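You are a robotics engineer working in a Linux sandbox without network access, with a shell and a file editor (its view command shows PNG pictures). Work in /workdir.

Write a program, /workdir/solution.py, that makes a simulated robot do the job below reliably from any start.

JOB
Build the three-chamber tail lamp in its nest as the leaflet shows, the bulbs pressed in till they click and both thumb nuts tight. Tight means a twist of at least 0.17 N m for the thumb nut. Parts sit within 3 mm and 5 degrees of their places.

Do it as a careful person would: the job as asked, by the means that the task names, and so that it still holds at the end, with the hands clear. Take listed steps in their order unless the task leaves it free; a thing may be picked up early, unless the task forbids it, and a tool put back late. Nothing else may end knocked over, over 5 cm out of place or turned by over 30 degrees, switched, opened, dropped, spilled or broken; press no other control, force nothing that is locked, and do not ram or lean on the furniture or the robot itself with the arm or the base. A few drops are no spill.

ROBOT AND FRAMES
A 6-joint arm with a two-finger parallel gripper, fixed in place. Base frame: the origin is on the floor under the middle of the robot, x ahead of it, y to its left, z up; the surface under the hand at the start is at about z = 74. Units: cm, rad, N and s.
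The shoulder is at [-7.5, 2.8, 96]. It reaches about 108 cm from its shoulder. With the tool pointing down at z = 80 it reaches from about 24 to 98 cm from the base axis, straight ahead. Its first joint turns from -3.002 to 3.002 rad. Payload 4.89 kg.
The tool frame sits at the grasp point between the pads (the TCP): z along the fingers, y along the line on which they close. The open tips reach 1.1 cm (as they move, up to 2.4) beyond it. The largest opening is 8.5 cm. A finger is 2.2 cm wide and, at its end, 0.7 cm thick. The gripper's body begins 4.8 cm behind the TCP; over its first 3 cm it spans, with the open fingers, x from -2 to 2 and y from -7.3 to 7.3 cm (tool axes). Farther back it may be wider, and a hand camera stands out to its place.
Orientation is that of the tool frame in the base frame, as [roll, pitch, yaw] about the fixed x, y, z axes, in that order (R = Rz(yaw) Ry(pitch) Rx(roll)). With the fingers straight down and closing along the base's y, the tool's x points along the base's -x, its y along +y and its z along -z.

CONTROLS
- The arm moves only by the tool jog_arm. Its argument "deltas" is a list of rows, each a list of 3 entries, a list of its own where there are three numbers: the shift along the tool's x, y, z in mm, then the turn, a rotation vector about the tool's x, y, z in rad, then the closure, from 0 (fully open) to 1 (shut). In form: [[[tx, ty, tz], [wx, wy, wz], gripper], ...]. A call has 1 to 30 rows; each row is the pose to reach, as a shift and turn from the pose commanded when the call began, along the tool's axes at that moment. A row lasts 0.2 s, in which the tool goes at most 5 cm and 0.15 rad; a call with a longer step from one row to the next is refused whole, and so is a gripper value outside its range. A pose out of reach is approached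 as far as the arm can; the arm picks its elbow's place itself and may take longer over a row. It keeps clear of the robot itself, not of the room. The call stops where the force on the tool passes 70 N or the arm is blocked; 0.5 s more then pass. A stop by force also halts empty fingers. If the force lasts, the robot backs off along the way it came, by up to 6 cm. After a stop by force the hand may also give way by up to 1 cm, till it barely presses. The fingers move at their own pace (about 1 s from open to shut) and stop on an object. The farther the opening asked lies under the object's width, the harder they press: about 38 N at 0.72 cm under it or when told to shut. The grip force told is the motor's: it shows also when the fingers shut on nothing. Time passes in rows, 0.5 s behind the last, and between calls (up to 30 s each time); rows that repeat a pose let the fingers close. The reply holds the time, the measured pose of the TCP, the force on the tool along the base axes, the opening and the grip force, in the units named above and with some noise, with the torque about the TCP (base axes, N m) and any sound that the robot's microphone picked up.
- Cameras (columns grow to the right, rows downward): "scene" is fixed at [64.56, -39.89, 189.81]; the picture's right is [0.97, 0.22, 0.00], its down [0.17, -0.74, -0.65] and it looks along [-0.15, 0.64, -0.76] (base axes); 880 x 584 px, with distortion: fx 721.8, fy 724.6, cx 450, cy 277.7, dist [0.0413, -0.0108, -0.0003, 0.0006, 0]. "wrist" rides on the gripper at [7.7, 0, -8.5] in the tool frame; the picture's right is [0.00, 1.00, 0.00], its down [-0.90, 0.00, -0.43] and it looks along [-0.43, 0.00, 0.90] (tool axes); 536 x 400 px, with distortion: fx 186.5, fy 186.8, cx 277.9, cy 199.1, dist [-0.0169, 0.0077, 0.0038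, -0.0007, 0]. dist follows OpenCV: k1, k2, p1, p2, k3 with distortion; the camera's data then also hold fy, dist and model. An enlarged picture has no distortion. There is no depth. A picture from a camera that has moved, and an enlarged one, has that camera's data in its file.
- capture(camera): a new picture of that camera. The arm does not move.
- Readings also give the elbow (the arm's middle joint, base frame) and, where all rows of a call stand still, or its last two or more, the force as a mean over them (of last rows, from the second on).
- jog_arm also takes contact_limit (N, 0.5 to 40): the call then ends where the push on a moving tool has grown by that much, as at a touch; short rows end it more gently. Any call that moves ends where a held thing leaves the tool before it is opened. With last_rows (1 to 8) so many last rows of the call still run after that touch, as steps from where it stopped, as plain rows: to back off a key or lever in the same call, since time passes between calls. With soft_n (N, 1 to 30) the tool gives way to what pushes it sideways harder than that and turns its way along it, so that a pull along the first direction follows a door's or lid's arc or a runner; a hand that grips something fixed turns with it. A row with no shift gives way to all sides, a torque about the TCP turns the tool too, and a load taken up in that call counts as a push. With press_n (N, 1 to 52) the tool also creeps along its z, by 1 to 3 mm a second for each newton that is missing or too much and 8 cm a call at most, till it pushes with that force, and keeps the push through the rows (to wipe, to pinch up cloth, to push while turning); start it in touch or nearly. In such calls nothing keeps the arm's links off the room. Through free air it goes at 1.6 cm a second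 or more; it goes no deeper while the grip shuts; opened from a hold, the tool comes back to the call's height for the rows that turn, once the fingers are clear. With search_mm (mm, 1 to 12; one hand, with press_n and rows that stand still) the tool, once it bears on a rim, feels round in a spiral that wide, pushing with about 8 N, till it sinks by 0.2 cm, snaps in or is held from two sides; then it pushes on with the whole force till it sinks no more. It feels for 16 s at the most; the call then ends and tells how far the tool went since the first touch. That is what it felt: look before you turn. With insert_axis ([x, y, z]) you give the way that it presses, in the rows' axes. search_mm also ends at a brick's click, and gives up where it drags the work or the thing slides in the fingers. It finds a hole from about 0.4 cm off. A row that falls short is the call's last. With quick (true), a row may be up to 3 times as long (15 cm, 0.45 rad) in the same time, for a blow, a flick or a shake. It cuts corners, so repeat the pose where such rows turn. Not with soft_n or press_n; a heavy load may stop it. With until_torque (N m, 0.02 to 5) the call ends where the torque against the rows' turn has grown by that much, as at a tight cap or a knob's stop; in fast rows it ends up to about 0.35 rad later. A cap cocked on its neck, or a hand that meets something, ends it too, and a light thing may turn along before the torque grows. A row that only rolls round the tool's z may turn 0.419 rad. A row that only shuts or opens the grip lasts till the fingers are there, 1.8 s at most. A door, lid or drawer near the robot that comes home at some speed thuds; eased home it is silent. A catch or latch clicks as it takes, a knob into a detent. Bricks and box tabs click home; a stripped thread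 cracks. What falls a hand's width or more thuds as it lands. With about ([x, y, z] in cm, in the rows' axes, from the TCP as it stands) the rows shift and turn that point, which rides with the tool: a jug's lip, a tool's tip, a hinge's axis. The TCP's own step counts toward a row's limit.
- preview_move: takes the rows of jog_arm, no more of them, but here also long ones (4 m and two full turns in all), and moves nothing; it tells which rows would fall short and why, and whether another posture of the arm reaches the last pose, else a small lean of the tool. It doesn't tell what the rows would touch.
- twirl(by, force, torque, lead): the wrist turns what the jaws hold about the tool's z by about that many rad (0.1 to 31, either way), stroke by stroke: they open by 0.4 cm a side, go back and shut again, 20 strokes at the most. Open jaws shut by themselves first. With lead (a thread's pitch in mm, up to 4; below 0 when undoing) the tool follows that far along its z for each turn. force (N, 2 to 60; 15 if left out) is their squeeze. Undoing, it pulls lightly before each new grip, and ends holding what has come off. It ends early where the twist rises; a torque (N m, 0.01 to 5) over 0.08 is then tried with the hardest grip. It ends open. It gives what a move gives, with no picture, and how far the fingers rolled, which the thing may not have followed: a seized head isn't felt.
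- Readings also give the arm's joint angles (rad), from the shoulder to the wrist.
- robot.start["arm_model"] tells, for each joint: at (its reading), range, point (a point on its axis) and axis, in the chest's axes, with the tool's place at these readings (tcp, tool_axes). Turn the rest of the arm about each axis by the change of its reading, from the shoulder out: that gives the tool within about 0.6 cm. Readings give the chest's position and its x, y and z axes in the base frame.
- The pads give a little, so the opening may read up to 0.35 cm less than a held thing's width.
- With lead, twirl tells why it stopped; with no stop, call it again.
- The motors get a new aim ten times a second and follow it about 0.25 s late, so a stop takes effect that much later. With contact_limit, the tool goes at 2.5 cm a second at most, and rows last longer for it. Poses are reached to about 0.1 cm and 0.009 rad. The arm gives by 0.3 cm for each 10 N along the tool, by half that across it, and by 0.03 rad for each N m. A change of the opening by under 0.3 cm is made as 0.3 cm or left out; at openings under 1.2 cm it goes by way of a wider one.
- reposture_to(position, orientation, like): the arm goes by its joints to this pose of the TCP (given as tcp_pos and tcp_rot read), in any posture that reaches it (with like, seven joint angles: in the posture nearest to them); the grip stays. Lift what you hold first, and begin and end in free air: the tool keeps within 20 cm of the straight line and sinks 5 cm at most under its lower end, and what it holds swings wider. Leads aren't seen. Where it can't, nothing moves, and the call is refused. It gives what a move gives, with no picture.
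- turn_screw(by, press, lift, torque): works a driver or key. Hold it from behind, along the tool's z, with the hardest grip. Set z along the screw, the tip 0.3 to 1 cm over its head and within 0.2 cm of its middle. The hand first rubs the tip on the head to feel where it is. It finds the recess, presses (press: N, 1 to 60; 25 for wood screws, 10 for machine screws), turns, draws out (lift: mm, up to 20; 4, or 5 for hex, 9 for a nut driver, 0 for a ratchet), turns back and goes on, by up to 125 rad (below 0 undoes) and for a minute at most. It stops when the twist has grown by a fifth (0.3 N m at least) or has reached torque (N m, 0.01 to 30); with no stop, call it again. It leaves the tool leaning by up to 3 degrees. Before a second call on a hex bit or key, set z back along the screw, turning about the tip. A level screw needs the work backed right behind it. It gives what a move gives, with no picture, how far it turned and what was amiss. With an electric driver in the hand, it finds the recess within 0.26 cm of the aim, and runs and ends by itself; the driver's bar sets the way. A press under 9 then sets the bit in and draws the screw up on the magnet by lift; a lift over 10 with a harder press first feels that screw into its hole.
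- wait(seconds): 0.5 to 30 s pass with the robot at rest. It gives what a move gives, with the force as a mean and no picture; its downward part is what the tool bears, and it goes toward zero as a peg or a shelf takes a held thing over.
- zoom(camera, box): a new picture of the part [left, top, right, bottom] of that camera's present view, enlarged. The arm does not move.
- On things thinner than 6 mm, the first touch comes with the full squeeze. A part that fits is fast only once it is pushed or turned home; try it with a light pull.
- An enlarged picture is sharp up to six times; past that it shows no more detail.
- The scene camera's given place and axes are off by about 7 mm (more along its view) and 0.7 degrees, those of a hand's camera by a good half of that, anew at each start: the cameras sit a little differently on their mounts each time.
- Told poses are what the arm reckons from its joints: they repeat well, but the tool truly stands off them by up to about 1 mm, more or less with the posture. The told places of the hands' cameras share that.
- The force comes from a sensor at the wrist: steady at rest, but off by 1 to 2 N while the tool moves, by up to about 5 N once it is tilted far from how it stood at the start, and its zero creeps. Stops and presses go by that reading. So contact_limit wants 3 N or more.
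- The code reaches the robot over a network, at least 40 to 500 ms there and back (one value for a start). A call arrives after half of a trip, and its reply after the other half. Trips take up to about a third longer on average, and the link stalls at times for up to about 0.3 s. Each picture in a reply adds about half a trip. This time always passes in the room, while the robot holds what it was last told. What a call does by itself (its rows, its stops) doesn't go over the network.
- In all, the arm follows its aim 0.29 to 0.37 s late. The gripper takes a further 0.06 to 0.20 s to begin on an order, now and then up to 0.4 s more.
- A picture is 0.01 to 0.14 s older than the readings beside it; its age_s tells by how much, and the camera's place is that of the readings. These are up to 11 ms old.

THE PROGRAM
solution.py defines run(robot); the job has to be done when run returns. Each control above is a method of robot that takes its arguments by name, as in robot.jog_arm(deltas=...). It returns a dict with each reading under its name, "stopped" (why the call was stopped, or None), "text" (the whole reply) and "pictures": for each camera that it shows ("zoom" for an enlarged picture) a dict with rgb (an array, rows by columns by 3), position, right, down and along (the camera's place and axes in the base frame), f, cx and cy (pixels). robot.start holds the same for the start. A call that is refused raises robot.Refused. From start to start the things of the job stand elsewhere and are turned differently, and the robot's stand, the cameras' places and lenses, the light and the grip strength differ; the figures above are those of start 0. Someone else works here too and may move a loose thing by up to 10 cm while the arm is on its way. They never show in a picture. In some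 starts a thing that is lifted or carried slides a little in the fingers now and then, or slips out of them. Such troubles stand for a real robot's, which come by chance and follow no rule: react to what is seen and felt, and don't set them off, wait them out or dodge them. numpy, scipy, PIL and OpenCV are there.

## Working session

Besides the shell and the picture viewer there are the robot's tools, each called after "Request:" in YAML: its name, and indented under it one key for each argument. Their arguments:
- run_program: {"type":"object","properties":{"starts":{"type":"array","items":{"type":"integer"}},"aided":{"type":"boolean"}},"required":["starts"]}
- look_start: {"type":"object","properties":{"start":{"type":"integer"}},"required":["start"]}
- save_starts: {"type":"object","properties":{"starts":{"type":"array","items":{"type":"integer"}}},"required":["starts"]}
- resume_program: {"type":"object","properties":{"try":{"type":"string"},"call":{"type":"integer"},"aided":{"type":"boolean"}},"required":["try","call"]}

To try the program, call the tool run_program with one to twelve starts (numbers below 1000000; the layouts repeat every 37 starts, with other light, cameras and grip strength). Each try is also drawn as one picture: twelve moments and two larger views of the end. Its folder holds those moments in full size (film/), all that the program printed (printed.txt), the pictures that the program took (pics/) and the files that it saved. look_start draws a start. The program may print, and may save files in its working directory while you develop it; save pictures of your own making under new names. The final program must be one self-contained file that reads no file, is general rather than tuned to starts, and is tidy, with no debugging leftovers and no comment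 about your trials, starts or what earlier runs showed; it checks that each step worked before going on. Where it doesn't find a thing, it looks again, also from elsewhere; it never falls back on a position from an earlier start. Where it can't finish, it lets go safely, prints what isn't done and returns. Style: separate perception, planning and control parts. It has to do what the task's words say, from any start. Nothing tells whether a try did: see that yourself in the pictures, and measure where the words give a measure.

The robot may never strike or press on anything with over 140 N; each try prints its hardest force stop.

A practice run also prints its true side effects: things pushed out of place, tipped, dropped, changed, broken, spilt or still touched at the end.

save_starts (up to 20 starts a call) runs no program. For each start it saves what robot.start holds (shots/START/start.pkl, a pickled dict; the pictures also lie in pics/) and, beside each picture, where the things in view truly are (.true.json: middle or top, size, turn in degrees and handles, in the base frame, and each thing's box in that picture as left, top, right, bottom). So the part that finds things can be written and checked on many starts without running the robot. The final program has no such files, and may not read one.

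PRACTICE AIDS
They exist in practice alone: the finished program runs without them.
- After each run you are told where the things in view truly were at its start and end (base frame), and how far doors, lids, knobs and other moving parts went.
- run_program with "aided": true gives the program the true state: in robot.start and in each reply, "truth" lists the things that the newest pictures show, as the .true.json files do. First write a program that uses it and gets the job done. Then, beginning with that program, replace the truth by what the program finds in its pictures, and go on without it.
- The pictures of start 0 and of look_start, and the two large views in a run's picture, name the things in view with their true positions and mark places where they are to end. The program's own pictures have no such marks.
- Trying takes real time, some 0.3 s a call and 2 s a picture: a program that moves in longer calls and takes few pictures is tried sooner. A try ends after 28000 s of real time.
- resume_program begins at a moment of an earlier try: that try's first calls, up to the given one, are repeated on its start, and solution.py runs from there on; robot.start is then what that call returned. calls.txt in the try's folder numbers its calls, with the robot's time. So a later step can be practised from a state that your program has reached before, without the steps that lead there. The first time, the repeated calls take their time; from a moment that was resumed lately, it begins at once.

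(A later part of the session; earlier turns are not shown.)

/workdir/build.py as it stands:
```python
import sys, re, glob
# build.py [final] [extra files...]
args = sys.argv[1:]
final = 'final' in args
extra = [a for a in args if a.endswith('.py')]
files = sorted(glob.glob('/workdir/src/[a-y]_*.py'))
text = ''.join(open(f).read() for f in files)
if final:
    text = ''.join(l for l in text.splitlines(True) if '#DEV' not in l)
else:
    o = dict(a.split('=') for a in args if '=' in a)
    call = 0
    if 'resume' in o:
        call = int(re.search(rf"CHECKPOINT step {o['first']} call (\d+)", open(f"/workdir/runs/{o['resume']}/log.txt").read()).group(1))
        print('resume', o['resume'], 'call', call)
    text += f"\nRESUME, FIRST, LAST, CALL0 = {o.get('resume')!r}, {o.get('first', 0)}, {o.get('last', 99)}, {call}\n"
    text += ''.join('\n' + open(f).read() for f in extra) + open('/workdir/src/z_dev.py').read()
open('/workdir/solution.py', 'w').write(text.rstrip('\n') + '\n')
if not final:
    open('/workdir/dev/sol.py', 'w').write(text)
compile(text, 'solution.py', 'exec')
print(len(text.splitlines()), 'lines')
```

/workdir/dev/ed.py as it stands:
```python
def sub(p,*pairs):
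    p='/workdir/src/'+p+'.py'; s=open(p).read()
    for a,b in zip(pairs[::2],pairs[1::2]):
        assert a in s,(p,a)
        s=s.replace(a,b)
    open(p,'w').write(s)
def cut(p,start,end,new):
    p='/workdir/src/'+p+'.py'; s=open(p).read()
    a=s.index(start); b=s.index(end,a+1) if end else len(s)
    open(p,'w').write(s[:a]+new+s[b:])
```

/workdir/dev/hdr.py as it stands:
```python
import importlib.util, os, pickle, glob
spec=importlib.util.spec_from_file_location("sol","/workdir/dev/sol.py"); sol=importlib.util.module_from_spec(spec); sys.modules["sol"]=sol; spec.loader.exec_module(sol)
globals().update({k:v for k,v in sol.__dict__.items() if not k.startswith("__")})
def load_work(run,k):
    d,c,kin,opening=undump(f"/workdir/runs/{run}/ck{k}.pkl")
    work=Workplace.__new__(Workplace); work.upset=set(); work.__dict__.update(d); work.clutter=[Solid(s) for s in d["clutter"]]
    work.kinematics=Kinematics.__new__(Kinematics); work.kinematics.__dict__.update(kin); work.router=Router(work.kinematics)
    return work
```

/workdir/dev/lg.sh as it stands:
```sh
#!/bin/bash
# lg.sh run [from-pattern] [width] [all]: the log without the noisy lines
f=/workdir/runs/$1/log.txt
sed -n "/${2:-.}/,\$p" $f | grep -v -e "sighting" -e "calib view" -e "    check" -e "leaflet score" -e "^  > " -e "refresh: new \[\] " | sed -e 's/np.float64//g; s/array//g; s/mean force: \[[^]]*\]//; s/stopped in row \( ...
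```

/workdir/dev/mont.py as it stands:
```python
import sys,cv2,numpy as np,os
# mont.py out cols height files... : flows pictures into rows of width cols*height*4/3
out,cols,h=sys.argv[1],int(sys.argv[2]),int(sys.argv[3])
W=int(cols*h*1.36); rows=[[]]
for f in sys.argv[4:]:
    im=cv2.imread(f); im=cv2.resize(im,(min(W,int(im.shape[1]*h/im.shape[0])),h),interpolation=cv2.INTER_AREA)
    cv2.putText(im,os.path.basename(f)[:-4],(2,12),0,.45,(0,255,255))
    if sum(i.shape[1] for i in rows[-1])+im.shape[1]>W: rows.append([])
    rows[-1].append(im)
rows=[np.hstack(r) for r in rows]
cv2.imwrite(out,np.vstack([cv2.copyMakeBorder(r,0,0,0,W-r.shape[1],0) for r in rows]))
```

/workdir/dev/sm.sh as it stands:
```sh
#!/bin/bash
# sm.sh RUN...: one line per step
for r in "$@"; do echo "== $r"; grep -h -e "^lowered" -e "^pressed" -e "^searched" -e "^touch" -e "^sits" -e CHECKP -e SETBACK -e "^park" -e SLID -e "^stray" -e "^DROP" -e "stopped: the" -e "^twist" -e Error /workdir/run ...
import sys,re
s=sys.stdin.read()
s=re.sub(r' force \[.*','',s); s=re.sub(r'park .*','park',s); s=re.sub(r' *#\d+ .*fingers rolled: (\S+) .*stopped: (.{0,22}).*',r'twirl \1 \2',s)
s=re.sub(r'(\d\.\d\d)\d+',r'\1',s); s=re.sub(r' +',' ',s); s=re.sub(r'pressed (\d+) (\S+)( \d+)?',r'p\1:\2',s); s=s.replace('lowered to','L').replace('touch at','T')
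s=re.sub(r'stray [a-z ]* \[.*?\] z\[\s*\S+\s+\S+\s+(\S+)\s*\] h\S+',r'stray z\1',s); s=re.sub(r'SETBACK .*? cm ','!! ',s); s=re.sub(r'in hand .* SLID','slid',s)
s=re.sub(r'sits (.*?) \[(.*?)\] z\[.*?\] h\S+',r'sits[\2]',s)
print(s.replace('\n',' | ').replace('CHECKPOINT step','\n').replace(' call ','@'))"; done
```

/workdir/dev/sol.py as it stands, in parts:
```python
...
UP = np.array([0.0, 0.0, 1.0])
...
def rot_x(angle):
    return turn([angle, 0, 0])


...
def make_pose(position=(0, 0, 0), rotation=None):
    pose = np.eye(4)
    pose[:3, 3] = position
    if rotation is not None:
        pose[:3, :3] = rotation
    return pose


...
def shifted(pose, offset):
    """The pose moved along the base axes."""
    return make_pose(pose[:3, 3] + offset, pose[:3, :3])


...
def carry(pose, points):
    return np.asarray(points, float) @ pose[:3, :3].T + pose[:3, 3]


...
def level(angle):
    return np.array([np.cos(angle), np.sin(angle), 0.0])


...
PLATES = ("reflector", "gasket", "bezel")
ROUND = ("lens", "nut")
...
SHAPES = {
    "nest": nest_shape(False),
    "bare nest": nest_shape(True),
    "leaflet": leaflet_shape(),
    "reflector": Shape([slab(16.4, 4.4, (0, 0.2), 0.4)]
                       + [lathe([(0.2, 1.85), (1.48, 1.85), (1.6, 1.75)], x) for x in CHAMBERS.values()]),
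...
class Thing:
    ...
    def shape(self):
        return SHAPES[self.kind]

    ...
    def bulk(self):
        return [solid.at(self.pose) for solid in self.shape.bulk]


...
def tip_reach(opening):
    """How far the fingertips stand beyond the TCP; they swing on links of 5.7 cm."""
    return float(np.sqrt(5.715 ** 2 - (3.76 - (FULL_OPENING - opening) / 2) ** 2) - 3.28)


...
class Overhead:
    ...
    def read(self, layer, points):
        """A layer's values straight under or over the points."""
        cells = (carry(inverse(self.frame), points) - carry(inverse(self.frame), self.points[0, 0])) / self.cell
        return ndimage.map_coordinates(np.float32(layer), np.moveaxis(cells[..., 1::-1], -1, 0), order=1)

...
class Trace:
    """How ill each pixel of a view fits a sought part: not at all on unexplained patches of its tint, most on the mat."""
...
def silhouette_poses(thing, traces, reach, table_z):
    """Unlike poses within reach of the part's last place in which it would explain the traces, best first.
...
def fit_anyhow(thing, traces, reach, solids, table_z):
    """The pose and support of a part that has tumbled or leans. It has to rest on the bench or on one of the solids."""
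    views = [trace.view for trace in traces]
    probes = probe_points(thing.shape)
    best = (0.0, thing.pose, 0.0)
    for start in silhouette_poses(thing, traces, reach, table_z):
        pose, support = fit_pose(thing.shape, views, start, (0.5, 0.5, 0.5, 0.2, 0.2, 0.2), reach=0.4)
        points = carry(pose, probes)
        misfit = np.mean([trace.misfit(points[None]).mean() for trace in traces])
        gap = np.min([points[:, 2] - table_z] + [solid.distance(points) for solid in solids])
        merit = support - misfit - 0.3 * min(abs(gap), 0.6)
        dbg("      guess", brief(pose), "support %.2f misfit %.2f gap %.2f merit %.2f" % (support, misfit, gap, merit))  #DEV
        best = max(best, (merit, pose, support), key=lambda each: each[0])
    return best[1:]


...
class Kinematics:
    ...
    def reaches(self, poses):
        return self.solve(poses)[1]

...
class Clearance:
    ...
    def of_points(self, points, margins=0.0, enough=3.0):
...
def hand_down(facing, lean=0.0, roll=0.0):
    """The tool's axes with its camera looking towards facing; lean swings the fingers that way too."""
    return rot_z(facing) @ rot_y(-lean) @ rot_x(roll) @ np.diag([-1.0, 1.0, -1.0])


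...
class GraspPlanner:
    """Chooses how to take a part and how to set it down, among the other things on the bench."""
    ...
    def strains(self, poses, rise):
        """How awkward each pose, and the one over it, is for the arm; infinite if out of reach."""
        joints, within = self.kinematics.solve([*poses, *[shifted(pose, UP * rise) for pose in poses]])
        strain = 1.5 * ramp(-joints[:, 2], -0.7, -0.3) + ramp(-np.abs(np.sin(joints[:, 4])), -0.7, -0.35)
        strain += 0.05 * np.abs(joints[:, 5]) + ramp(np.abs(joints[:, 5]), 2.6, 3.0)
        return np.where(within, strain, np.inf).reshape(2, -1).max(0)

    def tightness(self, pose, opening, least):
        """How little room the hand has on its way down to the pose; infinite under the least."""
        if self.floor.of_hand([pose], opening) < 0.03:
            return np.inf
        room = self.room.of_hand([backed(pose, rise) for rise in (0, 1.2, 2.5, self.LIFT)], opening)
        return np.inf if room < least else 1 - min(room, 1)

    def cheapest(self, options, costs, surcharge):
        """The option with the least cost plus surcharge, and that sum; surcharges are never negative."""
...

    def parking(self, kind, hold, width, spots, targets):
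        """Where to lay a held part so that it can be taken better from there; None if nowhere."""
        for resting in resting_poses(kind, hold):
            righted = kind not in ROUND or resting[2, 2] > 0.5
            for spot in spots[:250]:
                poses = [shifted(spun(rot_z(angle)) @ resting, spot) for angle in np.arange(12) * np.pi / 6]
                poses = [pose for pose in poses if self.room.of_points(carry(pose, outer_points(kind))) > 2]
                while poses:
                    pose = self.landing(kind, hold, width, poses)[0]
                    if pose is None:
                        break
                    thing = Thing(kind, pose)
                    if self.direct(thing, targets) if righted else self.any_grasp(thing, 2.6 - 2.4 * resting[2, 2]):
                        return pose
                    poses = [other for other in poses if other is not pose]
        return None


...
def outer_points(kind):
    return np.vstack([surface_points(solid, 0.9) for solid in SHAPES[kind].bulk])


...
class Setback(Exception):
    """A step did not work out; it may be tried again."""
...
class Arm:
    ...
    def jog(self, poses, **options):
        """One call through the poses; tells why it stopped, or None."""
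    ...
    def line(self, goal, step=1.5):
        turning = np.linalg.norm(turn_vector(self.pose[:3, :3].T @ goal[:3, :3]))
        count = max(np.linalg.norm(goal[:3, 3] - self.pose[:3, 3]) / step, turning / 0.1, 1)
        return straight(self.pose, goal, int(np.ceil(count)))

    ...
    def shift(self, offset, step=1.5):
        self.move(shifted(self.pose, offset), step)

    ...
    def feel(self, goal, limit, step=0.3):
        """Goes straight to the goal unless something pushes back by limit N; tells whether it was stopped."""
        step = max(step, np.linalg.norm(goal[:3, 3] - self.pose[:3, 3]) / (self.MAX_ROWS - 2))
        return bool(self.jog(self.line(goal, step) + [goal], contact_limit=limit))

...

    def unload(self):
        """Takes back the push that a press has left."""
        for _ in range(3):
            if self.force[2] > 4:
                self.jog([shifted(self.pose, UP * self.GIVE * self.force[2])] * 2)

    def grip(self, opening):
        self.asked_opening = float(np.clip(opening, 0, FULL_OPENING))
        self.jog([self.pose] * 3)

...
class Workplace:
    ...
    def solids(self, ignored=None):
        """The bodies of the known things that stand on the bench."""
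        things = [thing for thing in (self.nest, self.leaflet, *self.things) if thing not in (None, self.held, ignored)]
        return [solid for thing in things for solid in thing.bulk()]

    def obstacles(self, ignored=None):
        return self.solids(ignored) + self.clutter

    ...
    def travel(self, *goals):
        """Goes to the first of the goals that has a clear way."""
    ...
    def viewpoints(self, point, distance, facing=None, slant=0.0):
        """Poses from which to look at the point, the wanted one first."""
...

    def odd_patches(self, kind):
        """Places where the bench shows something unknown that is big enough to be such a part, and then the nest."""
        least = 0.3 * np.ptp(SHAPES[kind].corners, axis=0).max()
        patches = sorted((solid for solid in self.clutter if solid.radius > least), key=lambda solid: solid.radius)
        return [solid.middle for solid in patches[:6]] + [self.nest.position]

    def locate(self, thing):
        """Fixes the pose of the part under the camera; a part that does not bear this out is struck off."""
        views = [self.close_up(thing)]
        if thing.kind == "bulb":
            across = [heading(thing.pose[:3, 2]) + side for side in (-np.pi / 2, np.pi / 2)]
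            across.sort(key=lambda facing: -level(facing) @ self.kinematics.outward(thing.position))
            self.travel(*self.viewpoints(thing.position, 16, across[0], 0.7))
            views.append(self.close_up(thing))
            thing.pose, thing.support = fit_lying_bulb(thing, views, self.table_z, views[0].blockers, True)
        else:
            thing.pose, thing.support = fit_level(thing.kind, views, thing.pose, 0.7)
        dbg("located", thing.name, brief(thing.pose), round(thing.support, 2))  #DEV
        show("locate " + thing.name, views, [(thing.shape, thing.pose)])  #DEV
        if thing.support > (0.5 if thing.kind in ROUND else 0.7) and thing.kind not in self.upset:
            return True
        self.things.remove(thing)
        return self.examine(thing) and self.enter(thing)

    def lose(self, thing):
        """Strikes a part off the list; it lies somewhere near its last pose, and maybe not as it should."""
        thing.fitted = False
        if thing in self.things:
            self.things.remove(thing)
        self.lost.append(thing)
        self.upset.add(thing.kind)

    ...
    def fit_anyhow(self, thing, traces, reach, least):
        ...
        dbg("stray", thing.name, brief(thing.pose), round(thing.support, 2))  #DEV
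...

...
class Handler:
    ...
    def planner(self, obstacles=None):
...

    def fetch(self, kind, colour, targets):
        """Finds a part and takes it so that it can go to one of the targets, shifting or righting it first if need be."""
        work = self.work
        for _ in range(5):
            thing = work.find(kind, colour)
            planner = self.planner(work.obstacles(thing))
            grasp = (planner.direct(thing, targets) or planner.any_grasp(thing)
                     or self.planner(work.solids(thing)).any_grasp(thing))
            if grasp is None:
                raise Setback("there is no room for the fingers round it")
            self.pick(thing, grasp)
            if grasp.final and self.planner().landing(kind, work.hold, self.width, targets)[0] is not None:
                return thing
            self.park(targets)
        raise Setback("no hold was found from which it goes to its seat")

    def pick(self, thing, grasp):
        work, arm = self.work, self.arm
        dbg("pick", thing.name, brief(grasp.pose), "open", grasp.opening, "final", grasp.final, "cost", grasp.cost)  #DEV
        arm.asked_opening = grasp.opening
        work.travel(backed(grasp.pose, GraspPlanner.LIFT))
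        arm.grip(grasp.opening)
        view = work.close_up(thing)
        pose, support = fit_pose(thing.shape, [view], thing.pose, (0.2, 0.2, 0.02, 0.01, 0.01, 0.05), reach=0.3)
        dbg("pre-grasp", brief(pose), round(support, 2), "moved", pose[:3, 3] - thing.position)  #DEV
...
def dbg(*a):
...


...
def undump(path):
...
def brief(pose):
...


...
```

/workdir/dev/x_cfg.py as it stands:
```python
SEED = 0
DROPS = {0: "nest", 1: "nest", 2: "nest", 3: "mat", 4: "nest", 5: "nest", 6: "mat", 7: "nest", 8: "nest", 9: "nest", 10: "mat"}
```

```bash
cd /workdir && cat > /tmp/e1.py <<'EOF'
exec(open('/workdir/dev/ed.py').read())
sub('d_plan2', '''    def parking(self, kind, hold, width, spots, targets):''', '''    def dragging(self, thing):
        """The pose of the shut fingertips on a part's middle, or None, and the shift that takes it most into the open."""
        points = carry(thing.pose, outer_points(thing.kind))
        middle = carry(thing.pose, SHAPES[thing.kind].solids[-1].middle * (0, 0, 1))
        top = points[np.linalg.norm((points - middle)[:, :2], axis=1) < 1.3, 2].max()
        poses = [make_pose((*middle[:2], top + tip_reach(0)), hand_down(facing)) for facing in np.arange(12) * np.pi / 6]
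        pose = self.cheapest(poses, self.strains(poses, self.LIFT), lambda pose: self.tightness(pose, 0, 0))[0]
        ways = [length * level(angle) for angle in np.arange(16) * np.pi / 8 for length in (3, 5)]

        def merit(way):
            rooms = [self.room.of_points(points + share * way) for share in (0.2, 0.4, 0.7, 1)]
            return rooms[-1] + 3 * min(*rooms, 0) - 0.1 * np.linalg.norm(way)

        return pose, max(ways, key=merit)

    def parking(self, kind, hold, width, spots, targets):''')
sub('g_handle', '''        for _ in range(5):
            thing = work.find''', '''        for _ in range(6):
            thing = work.find''', '''            if grasp is None:
                raise Setback("there is no room for the fingers round it")
''', '''            if grasp is None:
                self.drag(thing)
                continue
''', '''    def pick(self, thing, grasp):''', '''    def drag(self, thing):
        """Draws a part that the fingers cannot get round into the open, with their tips set on it."""
        work, arm = self.work, self.arm
        pose, way = self.planner(work.obstacles(thing)).dragging(thing)
        if pose is None:
            raise Setback("there is no room for the fingers at it")
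        dbg("drag", thing.name, brief(pose), way)  #DEV
        arm.asked_opening = 0
        work.travel(shifted(pose, UP * 3))
        arm.grip(0)
        thing.pose = shifted(thing.pose, way)
        work.lose(thing)
        arm.feel(make_pose((*pose[:2, 3], work.table_z + tip_reach(0)), pose[:3, :3]), 3, 0.15)
        arm.slide(way, 3)
        arm.shift(UP * GraspPlanner.LIFT)

    def pick(self, thing, grasp):''')
sub('e_ctl', '''    def unload(self):''', '''    def slide(self, offset, force):
        """Moves sideways while pushing down with this force; it ends where something stands in the way."""
        self.jog(self.line(shifted(self.pose, offset), 0.25), press_n=force, contact_limit=15,
                 insert_axis=(-self.pose[2, :3]).tolist())

    def unload(self):''')
cut('f_job', '    def odd_patches', '    def locate', '''    def odd_patches(self, kind):
        """Places where the bench shows something unknown that is big enough to be such a part, and then the nest."""
        least = 0.3 * np.ptp(SHAPES[kind].corners, axis=0).max()
        patches = [solid for solid in self.clutter if solid.radius > least
                   and self.kinematics.reaches(self.viewpoints(solid.middle, 32)[:1])[0]]
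        return [solid.middle for solid in sorted(patches, key=lambda solid: solid.radius)[:6]] + [self.nest.position]

''')
EOF
python3 /tmp/e1.py && python3 build.py dev/x_cfg.py dev/x_drop.py resume=026_start3 first=4; sed -i 's/^SEED.*/SEED = 0/' dev/x_cfg.py
```

```text
resume 026_start3 call 432
2468 lines
```

Request:
resume_program:
  try: "026_start3"
  call: 432
  aided: true

```text
start 3: the program ran to its end; ended at 2253 s after 732 calls; force stops 0; side effects: none; picture: runs/027_start3/film.png
truly, at the start (base frame, cm): triple reflector middle [49.5, -29.3, 74.8], turned -35.0 degrees; lamp gasket middle [69.1, -29.5, 75.6], turned -45.0 degrees; lamp bezel middle [28.3, -68.6, 75.8], turned -45.0 degrees; orange lens middle [39.4, -88.7, 75.8], turned 76.0 degrees; red lens middle [16.5, -86.1, 75.8], turned 27.0 degrees; white lens middle [11.1, -64.5, 75.8], turned 177.0 degrees; orange wedge bulb middle [88.7, -32.0, 75.0], turned -104.0 degrees; clear wedge bulb middle [57.5, -54.0, 75.0], turned -4.0 degrees; clear wedge bulb middle [59.4, -40.6, 75.0], turned -83.0 degrees; thumb nut middle [1.1, -74.7, 74.8], turned 157.0 degrees; thumb nut middle [33.2, -44.6, 74.8], turned 56.0 degrees; lamp housing middle [45.3, -52.3, 77.5], turned -135.0 degrees
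truly, at the end (base frame, cm): lamp gasket middle [45.2, -52.4, 77.4], turned 45.0 degrees; lamp bezel middle [45.2, -52.4, 78.3], turned -135.0 degrees; orange lens middle [49.5, -48.2, 79.4], turned 43.0 degrees; red lens middle [45.2, -52.5, 79.4], turned -76.0 degrees; white lens middle [41.0, -56.6, 79.4], turned 63.0 degrees; thumb nut middle [1.1, -74.7, 74.8], turned 157.0 degrees; thumb nut middle [59.9, -31.0, 74.8], turned -134.0 degrees; blue parts rest middle [28.3, -68.6, 74.7], turned -135.0 degrees
gasket at +0 cm: dropped on purpose
orange lens at -6 cm: dropped on purpose
red lens at +0 cm: dropped on purpose
white lens at +6 cm: dropped on purpose
bezel at +0 cm: dropped on purpose
nut at -12 cm: dropped on purpose
nut at -12 cm: it is no longer where it was seen
nut at -12 cm: it is no longer where it was seen
nut at -12 cm: it is no longer where it was seen
nut at -12 cm: it is no longer where it was seen
nut at -12 cm: it is no longer where it was seen
nut at -12 cm: it is no longer where it was seen
nut at -12 cm: it is no longer where it was seen
Stopped at nut at -12 cm: every try has failed. Not done: nut at -12 cm, nut at +12 cm.
```

```bash
cd /workdir && dev/sm.sh 027_start3; dev/lg.sh 027_start3 "DROP gasket" 220 | grep -v guess | head -24;  dev/lg.sh 027_start3 "DROP nut" 220 | grep -v guess | head -40; ls runs/027_start3/ov*nut*
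```

```text
== 027_start3

 4@433 | DROP gasket nest | !! dropped on purpose | stray z0.96 0.9 | stray z0.96 0.9 | L 1.35 | searched 1.14 [-0.28 -0.21] | p12:0.93 | p20:0.71 | p16:0.64 | p18:-0.08 | T 0.08 | p15:0.05 | sits[ 0.11 0.08 -0.01] 0.81 0.17 | 
 5@500 | DROP orange lens nest | !! dropped on purpose | stray z0.99 0.83 | stray z1. 0.75 | slid | L 0.02 | sits[0.11 0.00 0.06] 0.86 0.19 | 
 6@551 | stray z1. 0.77 | slid | DROP red lens mat | !! dropped on purpose | stray z0.99 0.83 | stray z1. 0.73 | L 0.05 | sits[ 0.19 -0.00 0.05 ] 0.89 0.2 | 
 7@611 | stray z1. 0.72 | DROP white lens nest | !! dropped on purpose | stray z-0.08 0.89 | stray z-0.09 0.86 | park | L 0.07 | stray z-0.11 0.89 | stray z-0.10 0.86 | park | slid | L -0.05 | stray z0.99 0.8 | stray z1. 0.72 | L 0.06 | sits[ 0.04 -0.09 0.08] 0.79 0.16 | 
 8@730 | DROP bezel nest | !! dropped on purpose | stray z1. 0.98 | stray z1. 0.91 | L 1.65 | L 0.08 | sits[-0.11 -0.03 -0.02] 0.74 0.15 | 
 9@781 | DROP nut nest | !! dropped on purpose | stray z1. 0.0 | stray z0.49 0.47 | stray z-0.99 0.67 | slid | park | L 0.06 | stray z0.03 0.6 | stray z0.00 0.73 | park | L 0.02 | stray z-0.12 0.69 | stray z0.00 0.78 | park | L -0.06 | stray z0.23 0.6 | stray z0.31 0.39 | stray z-0.88 0.37 | stray z-0.98 0.43 | !! it is no longer where it was seen | stray z-0.89 0.36 | stray z0.27 0.38 | stray z-0.88 0.39 | stray z0.32 0.38 | stray z-0.99 0.45 | !! it is no longer where it was seen | stray z-0.99 0.47 | !! it is no longer where it was seen | stray z-0.87 0.36 | stray z0.27 0.39 | stray z-0.99 0.45 | !! it is no longer where it was seen | stray z-0.99 0.46 | !! it is no longer where it was seen | stray z0.34 0.41 | stray z-0.99 0.44 | !! it is no longer where it was seen | stray z-1. 0.47 | !! it is no longer where it was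 seen | 
 99@1161 | 
DROP gasket nest
 TRUTH lamp gasket [41.7, -56.1, 79.4] yaw -168.0 tilt 15
SETBACK gasket at +0 cm dropped on purpose
 #447 t838.8 jog_a9 {'cl': 15} [41.76, -55.6, 87.0] F [-0.1, 0.0, -0.7] w 8.13 0.0
stray gasket [ 41.748 -56.199 79.249] z[-0.141 -0.219 0.965] h12.20 0.9
stray gasket [ 41.747 -56.205 79.247] z[-0.141 -0.218 0.966] h12.20 0.9
pick gasket [ 41.487 -56.608 81.032] z[ 0.141 0.218 -0.966] h-167.80 open 7.0 final True cost 0.0
pre-grasp [ 41.708 -56.221 79.254] z[-0.142 -0.216 0.966] h12.19 0.89 moved [-0.038 -0.016 0.007]
 #466 t878.4 jog_a19 {'cl': 5} [41.4, -56.71, 81.0] F [-0.5, -0.3, 0.3] w 6.99 0.0
 TRUTH lamp gasket [41.7, -56.2, 83.8] yaw -168.0 tilt 15
 held steady 0.92 [ 0.047 -0.051 0.008] [ 0.001 -0.006 0.005]
 held loose 0.92 [ 0.033 -0.057 0.046] [ 0.005 -0.011 0.004]
in hand gasket 0.92 
 TRUTH lamp gasket [45.2, -52.5, 81.8] yaw 45.0 tilt 1
 held steady 0.87 [0.005 0.002 0.009] [ 0.001 0. -0.005]
 held loose 0.86 [-0.005 0.006 0.061] [ 0.004 -0.005 -0.002]
in hand gasket 0.87 
 TRUTH lamp gasket [45.2, -52.3, 81.4] yaw 45.0 tilt 0
 TRUTH lamp gasket [45.2, -52.5, 78.7] yaw 45.0 tilt 0
 #476 t898.0 jog_a22 {'cl': 4} [45.28, -52.44, 80.46] F [-0.1, -0.2, 0.4] w 5.61 20.3 TOUCH
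lowered to 1.353 force [-0.1 -0.2 0.4] [0.0, 0.06, -0.04]
 TRUTH lamp gasket [45.2, -52.1, 78.5] yaw 46.0 tilt 0
 #477 t907.6 jog_a8 {'press_n': 4, 'search_mm': 3} [45.34, -52.06, 80.25] F [-0.4, -1.1, 0.1] w 5.61 20.2 the tool went since the first touch: [0.03, 0.38, -0.22] stopped in row 8: it sank and bears again, or is held fro
searched 1.142 [-0.289 -0.219]
DROP nut nest
SETBACK nut at -12 cm dropped on purpose
 #795 t1533.3 jog_a8 {'cl': 15} [56.59, -40.01, 87.1] F [-0.1, 0.0, -0.3] w 4.83 0.0
stray nut [ 45.262 -52.412 77.033] z[0. 0. 1.] h-134.95 0.0
stray nut [ 50.817 -25.984 74.77 ] z[-0.752 0.434 0.496] h46.79 0.47
stray nut [ 50.062 -25.708 75.718] z[ 0.039 0.012 -0.999] h-121.28 0.67
pick nut [ 51.477 -25.33 76.665] z[-0.68 -0.181 -0.711] h-164.93 open 3.7399999999999998 final False cost 4.561173661035137
pre-grasp [ 50.07 -25.672 75.72 ] z[ 0.034 0.005 -0.999] h-120.76 0.79 moved [0.008 0.036 0.003]
 #820 t1582.0 jog_a20 {'cl': 5} [51.51, -25.31, 76.66] F [0.4, 1.2, -0.6] w 3.76 0.0
 TRUTH thumb nut [50.1, -25.7, 74.9] yaw -47.0 tilt 180
 TRUTH thumb nut [50.1, -25.7, 79.3] yaw -47.0 tilt 180
 held steady 0.76 [-0.012 -0.032 -0.001] [ 0.001 -0. 0.033]
 held loose 0.87 [ 0.162 -0.053 -0.255] [-0. 0.033 0.002]
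in hand nut 0.87 SLID
park [ 59.809 -31.044 75.168] z[ 1. -0.006 0. ] h-90.36
 TRUTH thumb nut [61.1, -31.0, 77.9] yaw -90.0 tilt 90
 held steady 0.87 [-0.002 -0.002 -0.011] [-0.001 -0.004 -0.011]
 held loose 0.86 [ 0.052 -0.001 -0.09 ] [-0. -0.001 -0.004]
in hand nut 0.87 
 TRUTH thumb nut [60.9, -31.0, 77.3] yaw -90.0 tilt 90
 TRUTH thumb nut [61.0, -31.0, 75.2] yaw -90.0 tilt 90
 #828 t1599.1 jog_a16 {'cl': 4} [59.18, -30.97, 76.66] F [-0.4, 0.1, 1.9] w 2.39 21.4
lowered to 0.065 force [-0.4 0.1 1.9] [-0.06, 0.08, -0.06]
stray nut [ 61.865 -31.19 75.346] z[-1. 0.005 0.03 ] h93.82 0.6
stray nut [ 60.141 -31.159 75.196] z[ 1. -0.013 0.005] h-89.57 0.73
pick nut [ 60.035 -31.157 76.785] z[ 0.247 -0.003 -0.969] h179.25 open 3.7399999999999998 final False cost 3.5130963573040157
pre-grasp [ 60.129 -31.151 75.208] z[ 0.999 -0.038 -0.007] h-93.70 0.75 moved [-0.012 0.007 0.012]
 #849 t1644.8 jog_a20 {'cl': 5} [60.03, -31.16, 76.74] F [-0.4, -0.5, 0.8] w 3.8 0.1
 TRUTH thumb nut [61.0, -31.2, 79.7] yaw -91.0 tilt 90
 held steady 0.73 [ 0.057 -0.054 -0.003] [ 0. 0. -0.009]
 held loose 0.82 [ 0.167 -0.073 -0.156] [-0.001 0.023 -0.014]
in hand nut 0.73 
park [ 59.809 -31.044 75.168] z[ 0.87 -0.493 0. ] h-119.51
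 TRUTH thumb nut [60.6, -31.5, 77.8] yaw -119.0 tilt 89
 held steady 0.76 [-0. -0.007 -0.004] [ 0. 0.001 -0.005]
 held loose 0.81 [ 0.074 -0.024 -0.117] [-0. 0.029 -0.014]
in hand nut 0.76 
 TRUTH thumb nut [60.5, -31.4, 77.3] yaw -119.0 tilt 89
 TRUTH thumb nut [60.6, -31.5, 75.2] yaw -119.0 tilt 90
 #859 t1661.2 jog_a16 {'cl': 4} [59.79, -31.0, 76.73] F [-0.3, -0.4, 0.7] w 2.31 20.3
runs/027_start3/ov058_locate_nut.jpg
runs/027_start3/ov059_pre_nut.jpg
runs/027_start3/ov060_held_nut.jpg
runs/027_start3/ov061_stray_nut.jpg
runs/027_start3/ov062_stray_nut.jpg
runs/027_start3/ov063_stray_nut.jpg
runs/027_start3/ov064_pre_nut.jpg
runs/027_start3/ov065_held_nut.jpg
runs/027_start3/ov066_held_nut.jpg
runs/027_start3/ov067_stray_nut.jpg
runs/027_start3/ov068_stray_nut.jpg
runs/027_start3/ov069_pre_nut.jpg
runs/027_start3/ov070_held_nut.jpg
runs/027_start3/ov071_held_nut.jpg
runs/027_start3/ov072_stray_nut.jpg
runs/027_start3/ov073_stray_nut.jpg
runs/027_start3/ov074_pre_nut.jpg
runs/027_start3/ov075_held_nut.jpg
runs/027_start3/ov076_held_nut.jpg
runs/027_start3/ov077_stray_nut.jpg
runs/027_start3/ov078_stray_nut.jpg
runs/027_start3/ov079_locate_nut.jpg
runs/027_start3/ov080_stray_nut.jpg
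runs/027_start3/ov081_locate_nut.jpg
runs/027_start3/ov082_stray_nut.jpg
runs/027_start3/ov083_pre_nut.jpg
runs/027_start3/ov084_locate_nut.jpg
runs/027_start3/ov085_stray_nut.jpg
runs/027_start3/ov086_locate_nut.jpg
runs/027_start3/ov087_stray_nut.jpg
runs/027_start3/ov088_locate_nut.jpg
runs/027_start3/ov089_stray_nut.jpg
runs/027_start3/ov090_locate_nut.jpg
runs/027_start3/ov091_stray_nut.jpg
runs/027_start3/ov092_locate_nut.jpg
runs/027_start3/ov093_stray_nut.jpg
runs/027_start3/ov094_pre_nut.jpg
runs/027_start3/ov095_locate_nut.jpg
runs/027_start3/ov096_stray_nut.jpg
runs/027_start3/ov097_pre_nut.jpg
runs/027_start3/ov098_locate_nut.jpg
runs/027_start3/ov099_stray_nut.jpg
runs/027_start3/ov100_locate_nut.jpg
runs/027_start3/ov101_stray_nut.jpg
runs/027_start3/ov102_locate_nut.jpg
runs/027_start3/ov103_stray_nut.jpg
runs/027_start3/ov104_pre_nut.jpg
runs/027_start3/ov105_locate_nut.jpg
runs/027_start3/ov106_stray_nut.jpg
runs/027_start3/ov107_pre_nut.jpg
runs/027_start3/ov108_locate_nut.jpg
runs/027_start3/ov109_stray_nut.jpg
runs/027_start3/ov110_locate_nut.jpg
runs/027_start3/ov111_stray_nut.jpg
runs/027_start3/ov112_pre_nut.jpg
runs/027_start3/ov113_locate_nut.jpg
runs/027_start3/ov114_stray_nut.jpg
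runs/027_start3/ov115_pre_nut.jpg
```

```bash
cd /workdir && R=runs/027_start3; python3 dev/mont.py dev/v.png 1 330 $R/ov063* $R/ov073* $R/ov077* $R/ov078* $R/ov082*; dev/lg.sh 027_start3 "DROP nut" 220 | sed -n '60,130p' | grep -v -e held -e jog
```

```text
 TRUTH thumb nut [60.5, -31.4, 77.3] yaw -119.0 tilt 89
 TRUTH thumb nut [60.6, -31.5, 75.2] yaw -119.0 tilt 90
lowered to 0.023 force [-0.3 -0.4 0.7] [0.06, 0.04, 0.01]
 guess [ 61.403 -32.1 75.393] z[-0.825 0.553 -0.12 ] h-124.13 support 0.69 misfit 0.21 gap 0.03 merit 0.47
 guess [ 61.638 -31.703 75.184] z[-0.992 0.122 -0.016] h82.23 support 0.44 misfit 0.20 gap -0.01 merit 0.23
 guess [ 61.259 -32.339 75.062] z[-0.629 0.736 0.25 ] h-146.93 support 0.51 misfit 0.22 gap 0.06 merit 0.27
 guess [ 61.442 -32.103 75.392] z[-0.83 0.529 -0.177] h58.22 support 0.68 misfit 0.21 gap -0.06 merit 0.45
 guess [ 61.418 -32.032 75.292] z[-0.864 0.502 -0.046] h-123.49 support 0.69 misfit 0.21 gap 0.05 merit 0.46
stray nut [ 61.403 -32.1 75.393] z[-0.825 0.553 -0.12 ] h-124.13 0.69
 guess [ 59.856 -31.139 75.207] z[ 0.869 -0.494 0.002] h-118.89 support 0.78 misfit 0.18 gap 0.04 merit 0.58
 guess [ 61.679 -31.764 75.113] z[-0.989 0.147 -0.029] h77.72 support 0.28 misfit 0.17 gap -0.10 merit 0.07
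 guess [ 61.312 -32.346 75.395] z[-0.668 0.726 -0.164] h-144.79 support 0.29 misfit 0.18 gap -0.03 merit 0.10
 guess [ 61.588 -31.825 74.94 ] z[-0.937 0.243 0.25 ] h-177.41 support 0.27 misfit 0.17 gap -0.06 merit 0.09
 guess [ 61.445 -32.048 74.723] z[-0.804 0.451 0.386] h165.81 support 0.33 misfit 0.17 gap -0.16 merit 0.11
 guess [ 60.235 -31.283 75.984] z[ 0.651 -0.429 -0.626] h-92.17 support 0.32 misfit 0.18 gap 0.00 merit 0.14
 guess [ 61.263 -32.236 75.606] z[-0.633 0.716 -0.295] h116.10 support 0.27 misfit 0.18 gap -0.01 merit 0.08
 guess [ 61.31 -32.292 75.067] z[-0.639 0.75 0.172] h-156.20 support 0.25 misfit 0.18 gap 0.00 merit 0.07
stray nut [ 59.856 -31.139 75.207] z[ 0.869 -0.494 0.002] h-118.89 0.78
pick nut [ 62.347 -32.556 76.671] z[-0.611 0.348 -0.711] h150.36 open 3.7399999999999998 final False cost 1.584265718876015
pre-grasp [ 59.811 -31.11 75.209] z[ 0.871 -0.491 -0.001] h-119.76 0.81 moved [-0.044 0.029 0.002]
 TRUTH thumb nut [60.5, -31.5, 79.6] yaw -119.0 tilt 90
in hand nut 0.98 
park [ 59.809 -31.044 74.033] z[-0. 0. 1.] h-38.29
 TRUTH thumb nut [60.0, -31.1, 77.7] yaw -134.0 tilt 0
in hand nut 0.97 
 TRUTH thumb nut [59.8, -31.0, 77.1] yaw -134.0 tilt 0
 TRUTH thumb nut [59.9, -31.0, 74.9] yaw -134.0 tilt 0
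lowered to -0.067 force [-0.4 0.1 1.5] [0.02, 0.17, -0.01]
 guess [ 59.83 -31.061 76.278] z[ 0.038 -0.03 -0.999] h126.73 support 0.59 misfit 0.10 gap 0.49 merit 0.34
 guess [ 60.598 -30.716 75.253] z[-0.817 -0.527 0.236] h150.82 support 0.60 misfit 0.11 gap 0.24 merit 0.42
 guess [ 60.579 -31.562 75.457] z[-0.828 0.5 -0.254] h-132.02 support 0.44 misfit 0.11 gap -0.10 merit 0.30
 guess [ 59.136 -30.606 75.729] z[ 0.866 -0.498 -0.039] h59.16 support 0.39 misfit 0.12 gap 0.49 merit 0.13
 guess [ 60.782 -31.285 75.519] z[-0.953 0.156 -0.258] h62.21 support 0.54 misfit 0.11 gap -0.05 merit 0.42
 guess [ 60.718 -30.819 75.141] z[-0.902 -0.358 0.241] h119.72 support 0.56 misfit 0.11 gap 0.13 merit 0.42
 guess [ 59.456 -30.386 75.369] z[ 0.547 -0.799 0.25 ] h45.49 support 0.46 misfit 0.11 gap 0.36 merit 0.24
stray nut [ 60.598 -30.716 75.253] z[-0.817 -0.527 0.236] h150.82 0.6
 guess [ 59.937 -30.891 76.214] z[-0.065 -0.191 -0.979] h-174.91 support 0.34 misfit 0.08 gap 0.29 merit 0.18
 guess [ 59.928 -30.737 76.208] z[-0.066 -0.329 -0.942] h-141.97 support 0.30 misfit 0.09 gap 0.19 merit 0.16
 guess [ 60.812 -31.257 75.536] z[-0.951 0.112 -0.288] h-109.32 support 0.28 misfit 0.09 gap -0.07 merit 0.17
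 guess [ 60.663 -31.56 75.492] z[-0.856 0.465 -0.228] h-119.40 support 0.24 misfit 0.09 gap -0.03 merit 0.15
 guess [ 60.471 -30.576 75.012] z[-0.668 -0.602 0.438] h165.26 support 0.35 misfit 0.09 gap 0.18 merit 0.21
 guess [ 60.458 -31.877 75.579] z[-0.589 0.767 -0.255] h-154.61 support 0.28 misfit 0.09 gap 0.02 merit 0.19
 guess [ 60.574 -30.656 75.062] z[-0.793 -0.52 0.318] h-65.73 support 0.39 misfit 0.09 gap 0.11 merit 0.27
 guess [ 58.97 -30.704 75.612] z[ 0.906 -0.404 0.127] h70.71 support 0.17 misfit 0.11 gap 0.52 merit -0.09
stray nut [ 60.574 -30.656 75.062] z[-0.793 -0.52 0.318] h-65.73 0.39
located nut [ 1.102 -74.821 73.985] z[0. 0. 1.] h-135.10 1.0
 guess [ 1.094 -74.684 76.202] z[-0.01 -0.133 -0.991] h15.81 support 0.44 misfit 0.07 gap 0.33 merit 0.26
 guess [ 1.533 -74.838 76.071] z[-0.472 0.035 -0.881] h-179.80 support 0.37 misfit 0.09 gap 0.00 merit 0.27
 guess [ 0.964 -75.727 75.562] z[ 0.134 0.958 -0.253] h160.09 support 0.26 misfit 0.09 gap 0.00 merit 0.17
 guess [ 1.814 -75.128 75.011] z[-0.85 0.373 0.371] h91.38 support 0.33 misfit 0.09 gap 0.11 merit 0.20
 guess [ 1.241 -75.745 75.586] z[-0.147 0.952 -0.267] h177.79 support 0.27 misfit 0.09 gap 0.01 merit 0.17
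 guess [ 0.667 -75.684 75.553] z[ 0.423 0.86 -0.286] h140.11 support 0.28 misfit 0.09 gap -0.05 merit 0.17
 guess [ 0.978 -73.924 75.322] z[ 0.141 -0.968 0.209] h13.82 support 0.23 misfit 0.09 gap 0.28 merit 0.05
 guess [ 0.726 -74.081 75.157] z[ 0.433 -0.799 0.417] h46.20 support 0.32 misfit 0.10 gap 0.30 merit 0.13
stray nut [ 1.533 -74.838 76.071] z[-0.472 0.035 -0.881] h-179.80 0.37
 refresh: new [('nut', ([ 1.1, -74.9, 74. ]), 0.97)] 4 clutter
located nut [ 1.081 -74.805 73.985] z[-0. 0. 1.] h2.86 1.0
 guess [ 1.139 -74.68 76.16 ] z[-0.049 -0.14 -0.989] h51.36 support 0.43 misfit 0.07 gap 0.28 merit 0.28
 guess [ 1.443 -74.717 76.061] z[-0.378 -0.09 -0.921] h85.63 support 0.32 misfit 0.09 gap 0.02 merit 0.23
 guess [ 1.802 -75.209 74.949] z[-0.826 0.427 0.367] h145.56 support 0.33 misfit 0.09 gap 0.04 merit 0.23
 guess [ 0.725 -74.089 75.103] z[ 0.432 -0.81 0.397] h-134.00 support 0.31 misfit 0.09 gap 0.23 merit 0.15
 guess [ 0.728 -74.539 76.067] z[ 0.358 -0.291 -0.887] h-121.12 support 0.31 misfit 0.10 gap 0.00 merit 0.21
 guess [ 0.967 -75.723 75.537] z[ 0.125 0.95 -0.285] h139.87 support 0.28 misfit 0.09 gap -0.07 merit 0.18
 guess [ 1.646 -75.4 74.959] z[-0.675 0.628 0.387] h78.91 support 0.32 misfit 0.09 gap 0.07 merit 0.21
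```

View /workdir/dev/v.png

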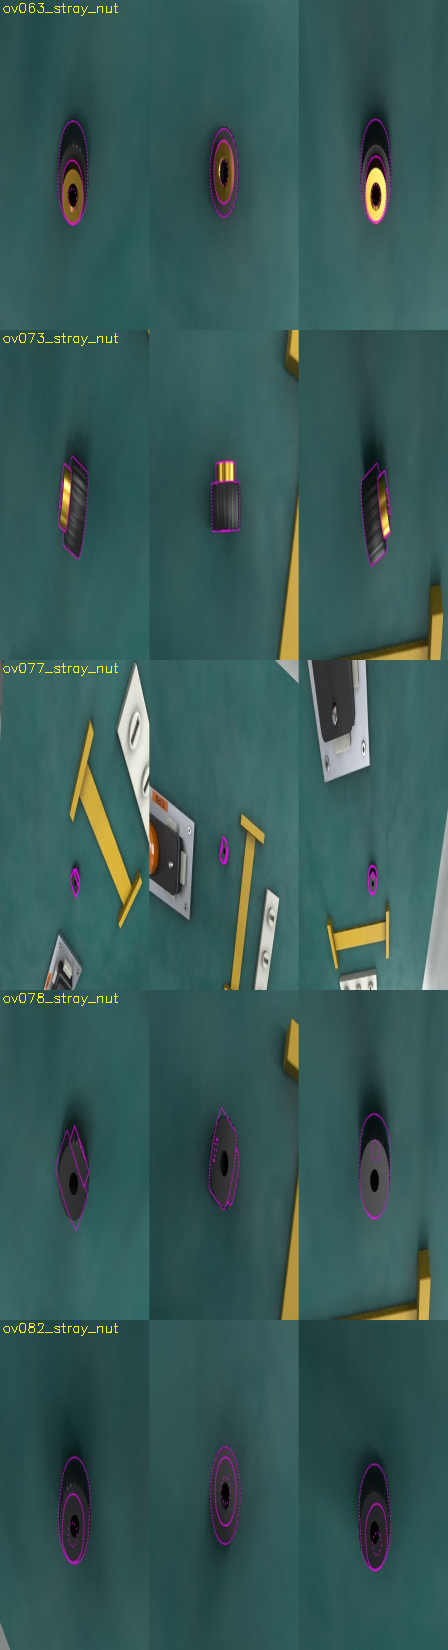

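```bash
cd /workdir && cat > /tmp/e2.py <<'EOF'
exec(open('/workdir/dev/ed.py').read())
sub('c_find2', '''    best = (0.0, thing.pose, 0.0)
    for start in silhouette_poses(thing, traces, reach, table_z):
''', '''    starts = silhouette_poses(thing, traces, reach, table_z)
    if starts and thing.kind not in PLATES:
        middle = thing.shape.solids[-1].middle
        starts += [start @ make_pose(2 * middle, rot_x(np.pi)) for start in starts[:4]]
        starts += [make_pose((*carry(starts[0], middle)[:2], table_z))] * (thing.kind in ROUND)
    best = (0.0, thing.pose, 0.0)
    for start in starts:
''')
EOF
python3 /tmp/e2.py && python3 build.py >/dev/null && cat > dev/t11.py <<'EOF'
import sys,time
exec(open('/workdir/dev/hdr.py').read())
sol.dbg=lambda *a:None
for f in sys.argv[1:]:
    thing,views,fits,reach,things,nest,leaflet=undump(f)
    traces=[]
    for v,fit in zip(views,fits):
        t=Trace.__new__(Trace); t.view=v; t.fit=fit; traces.append(t)
    solids=[s for t in (nest,leaflet,*things) for s in t.bulk()]
    t0=time.time()
    pose,sup=fit_anyhow(thing,traces,reach,solids,nest.pose[2,3]-1)
    print(f.split('/')[-1],thing.name,brief(pose),round(sup,2),round(time.time()-t0,1))
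EOF
python3 dev/t11.py runs/027_start3/stray{62,63,67,68,72,73,77,78,80,82,85,87}.pkl
```

```text
stray62.pkl nut [ 50.2   -25.628  73.63 ] z[-0.097 -0.032  0.995] h-1.15 0.76 1.3
stray63.pkl nut [ 50.062 -25.708  75.718] z[ 0.039  0.012 -0.999] h-121.28 0.67 1.2
stray67.pkl nut [ 60.131 -31.172  75.295] z[ 0.999 -0.024 -0.035] h-107.34 0.94 1.4
stray68.pkl nut [ 60.141 -31.159  75.196] z[ 1.    -0.013  0.005] h-89.57 0.73 1.5
stray72.pkl nut [ 59.884 -31.112  75.217] z[ 0.86  -0.51  -0.023] h-121.43 0.8 1.3
stray73.pkl nut [ 59.856 -31.139  75.207] z[ 0.869 -0.494  0.002] h-118.89 0.78 1.3
stray77.pkl nut [ 59.89  -31.129  74.069] z[-0.01   0.025  1.   ] h111.95 0.96 1.5
stray78.pkl nut [ 59.892 -31.101  74.027] z[-0.02  -0.015  1.   ] h170.79 0.84 1.5
stray80.pkl nut [  1.07  -74.837  74.023] z[0.008 0.008 1.   ] h-2.00 0.81 1.4
stray82.pkl nut [  1.068 -74.88   73.976] z[0.01  0.037 0.999] h49.90 0.81 1.5
stray85.pkl nut [  1.099 -74.835  74.009] z[-0.008  0.006  1.   ] h-1.89 0.82 1.4
stray87.pkl nut [ 59.9   -31.146  74.01 ] z[-0.029  0.024  0.999] h-4.82 0.81 1.5
```

```bash
cd /workdir && python3 build.py && nproc && df -h . | tail -1 && du -sh runs
```

```text
2433 lines
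2
/dev/vda        252G  3.9G   78G   5% /
2.5G	runs
```

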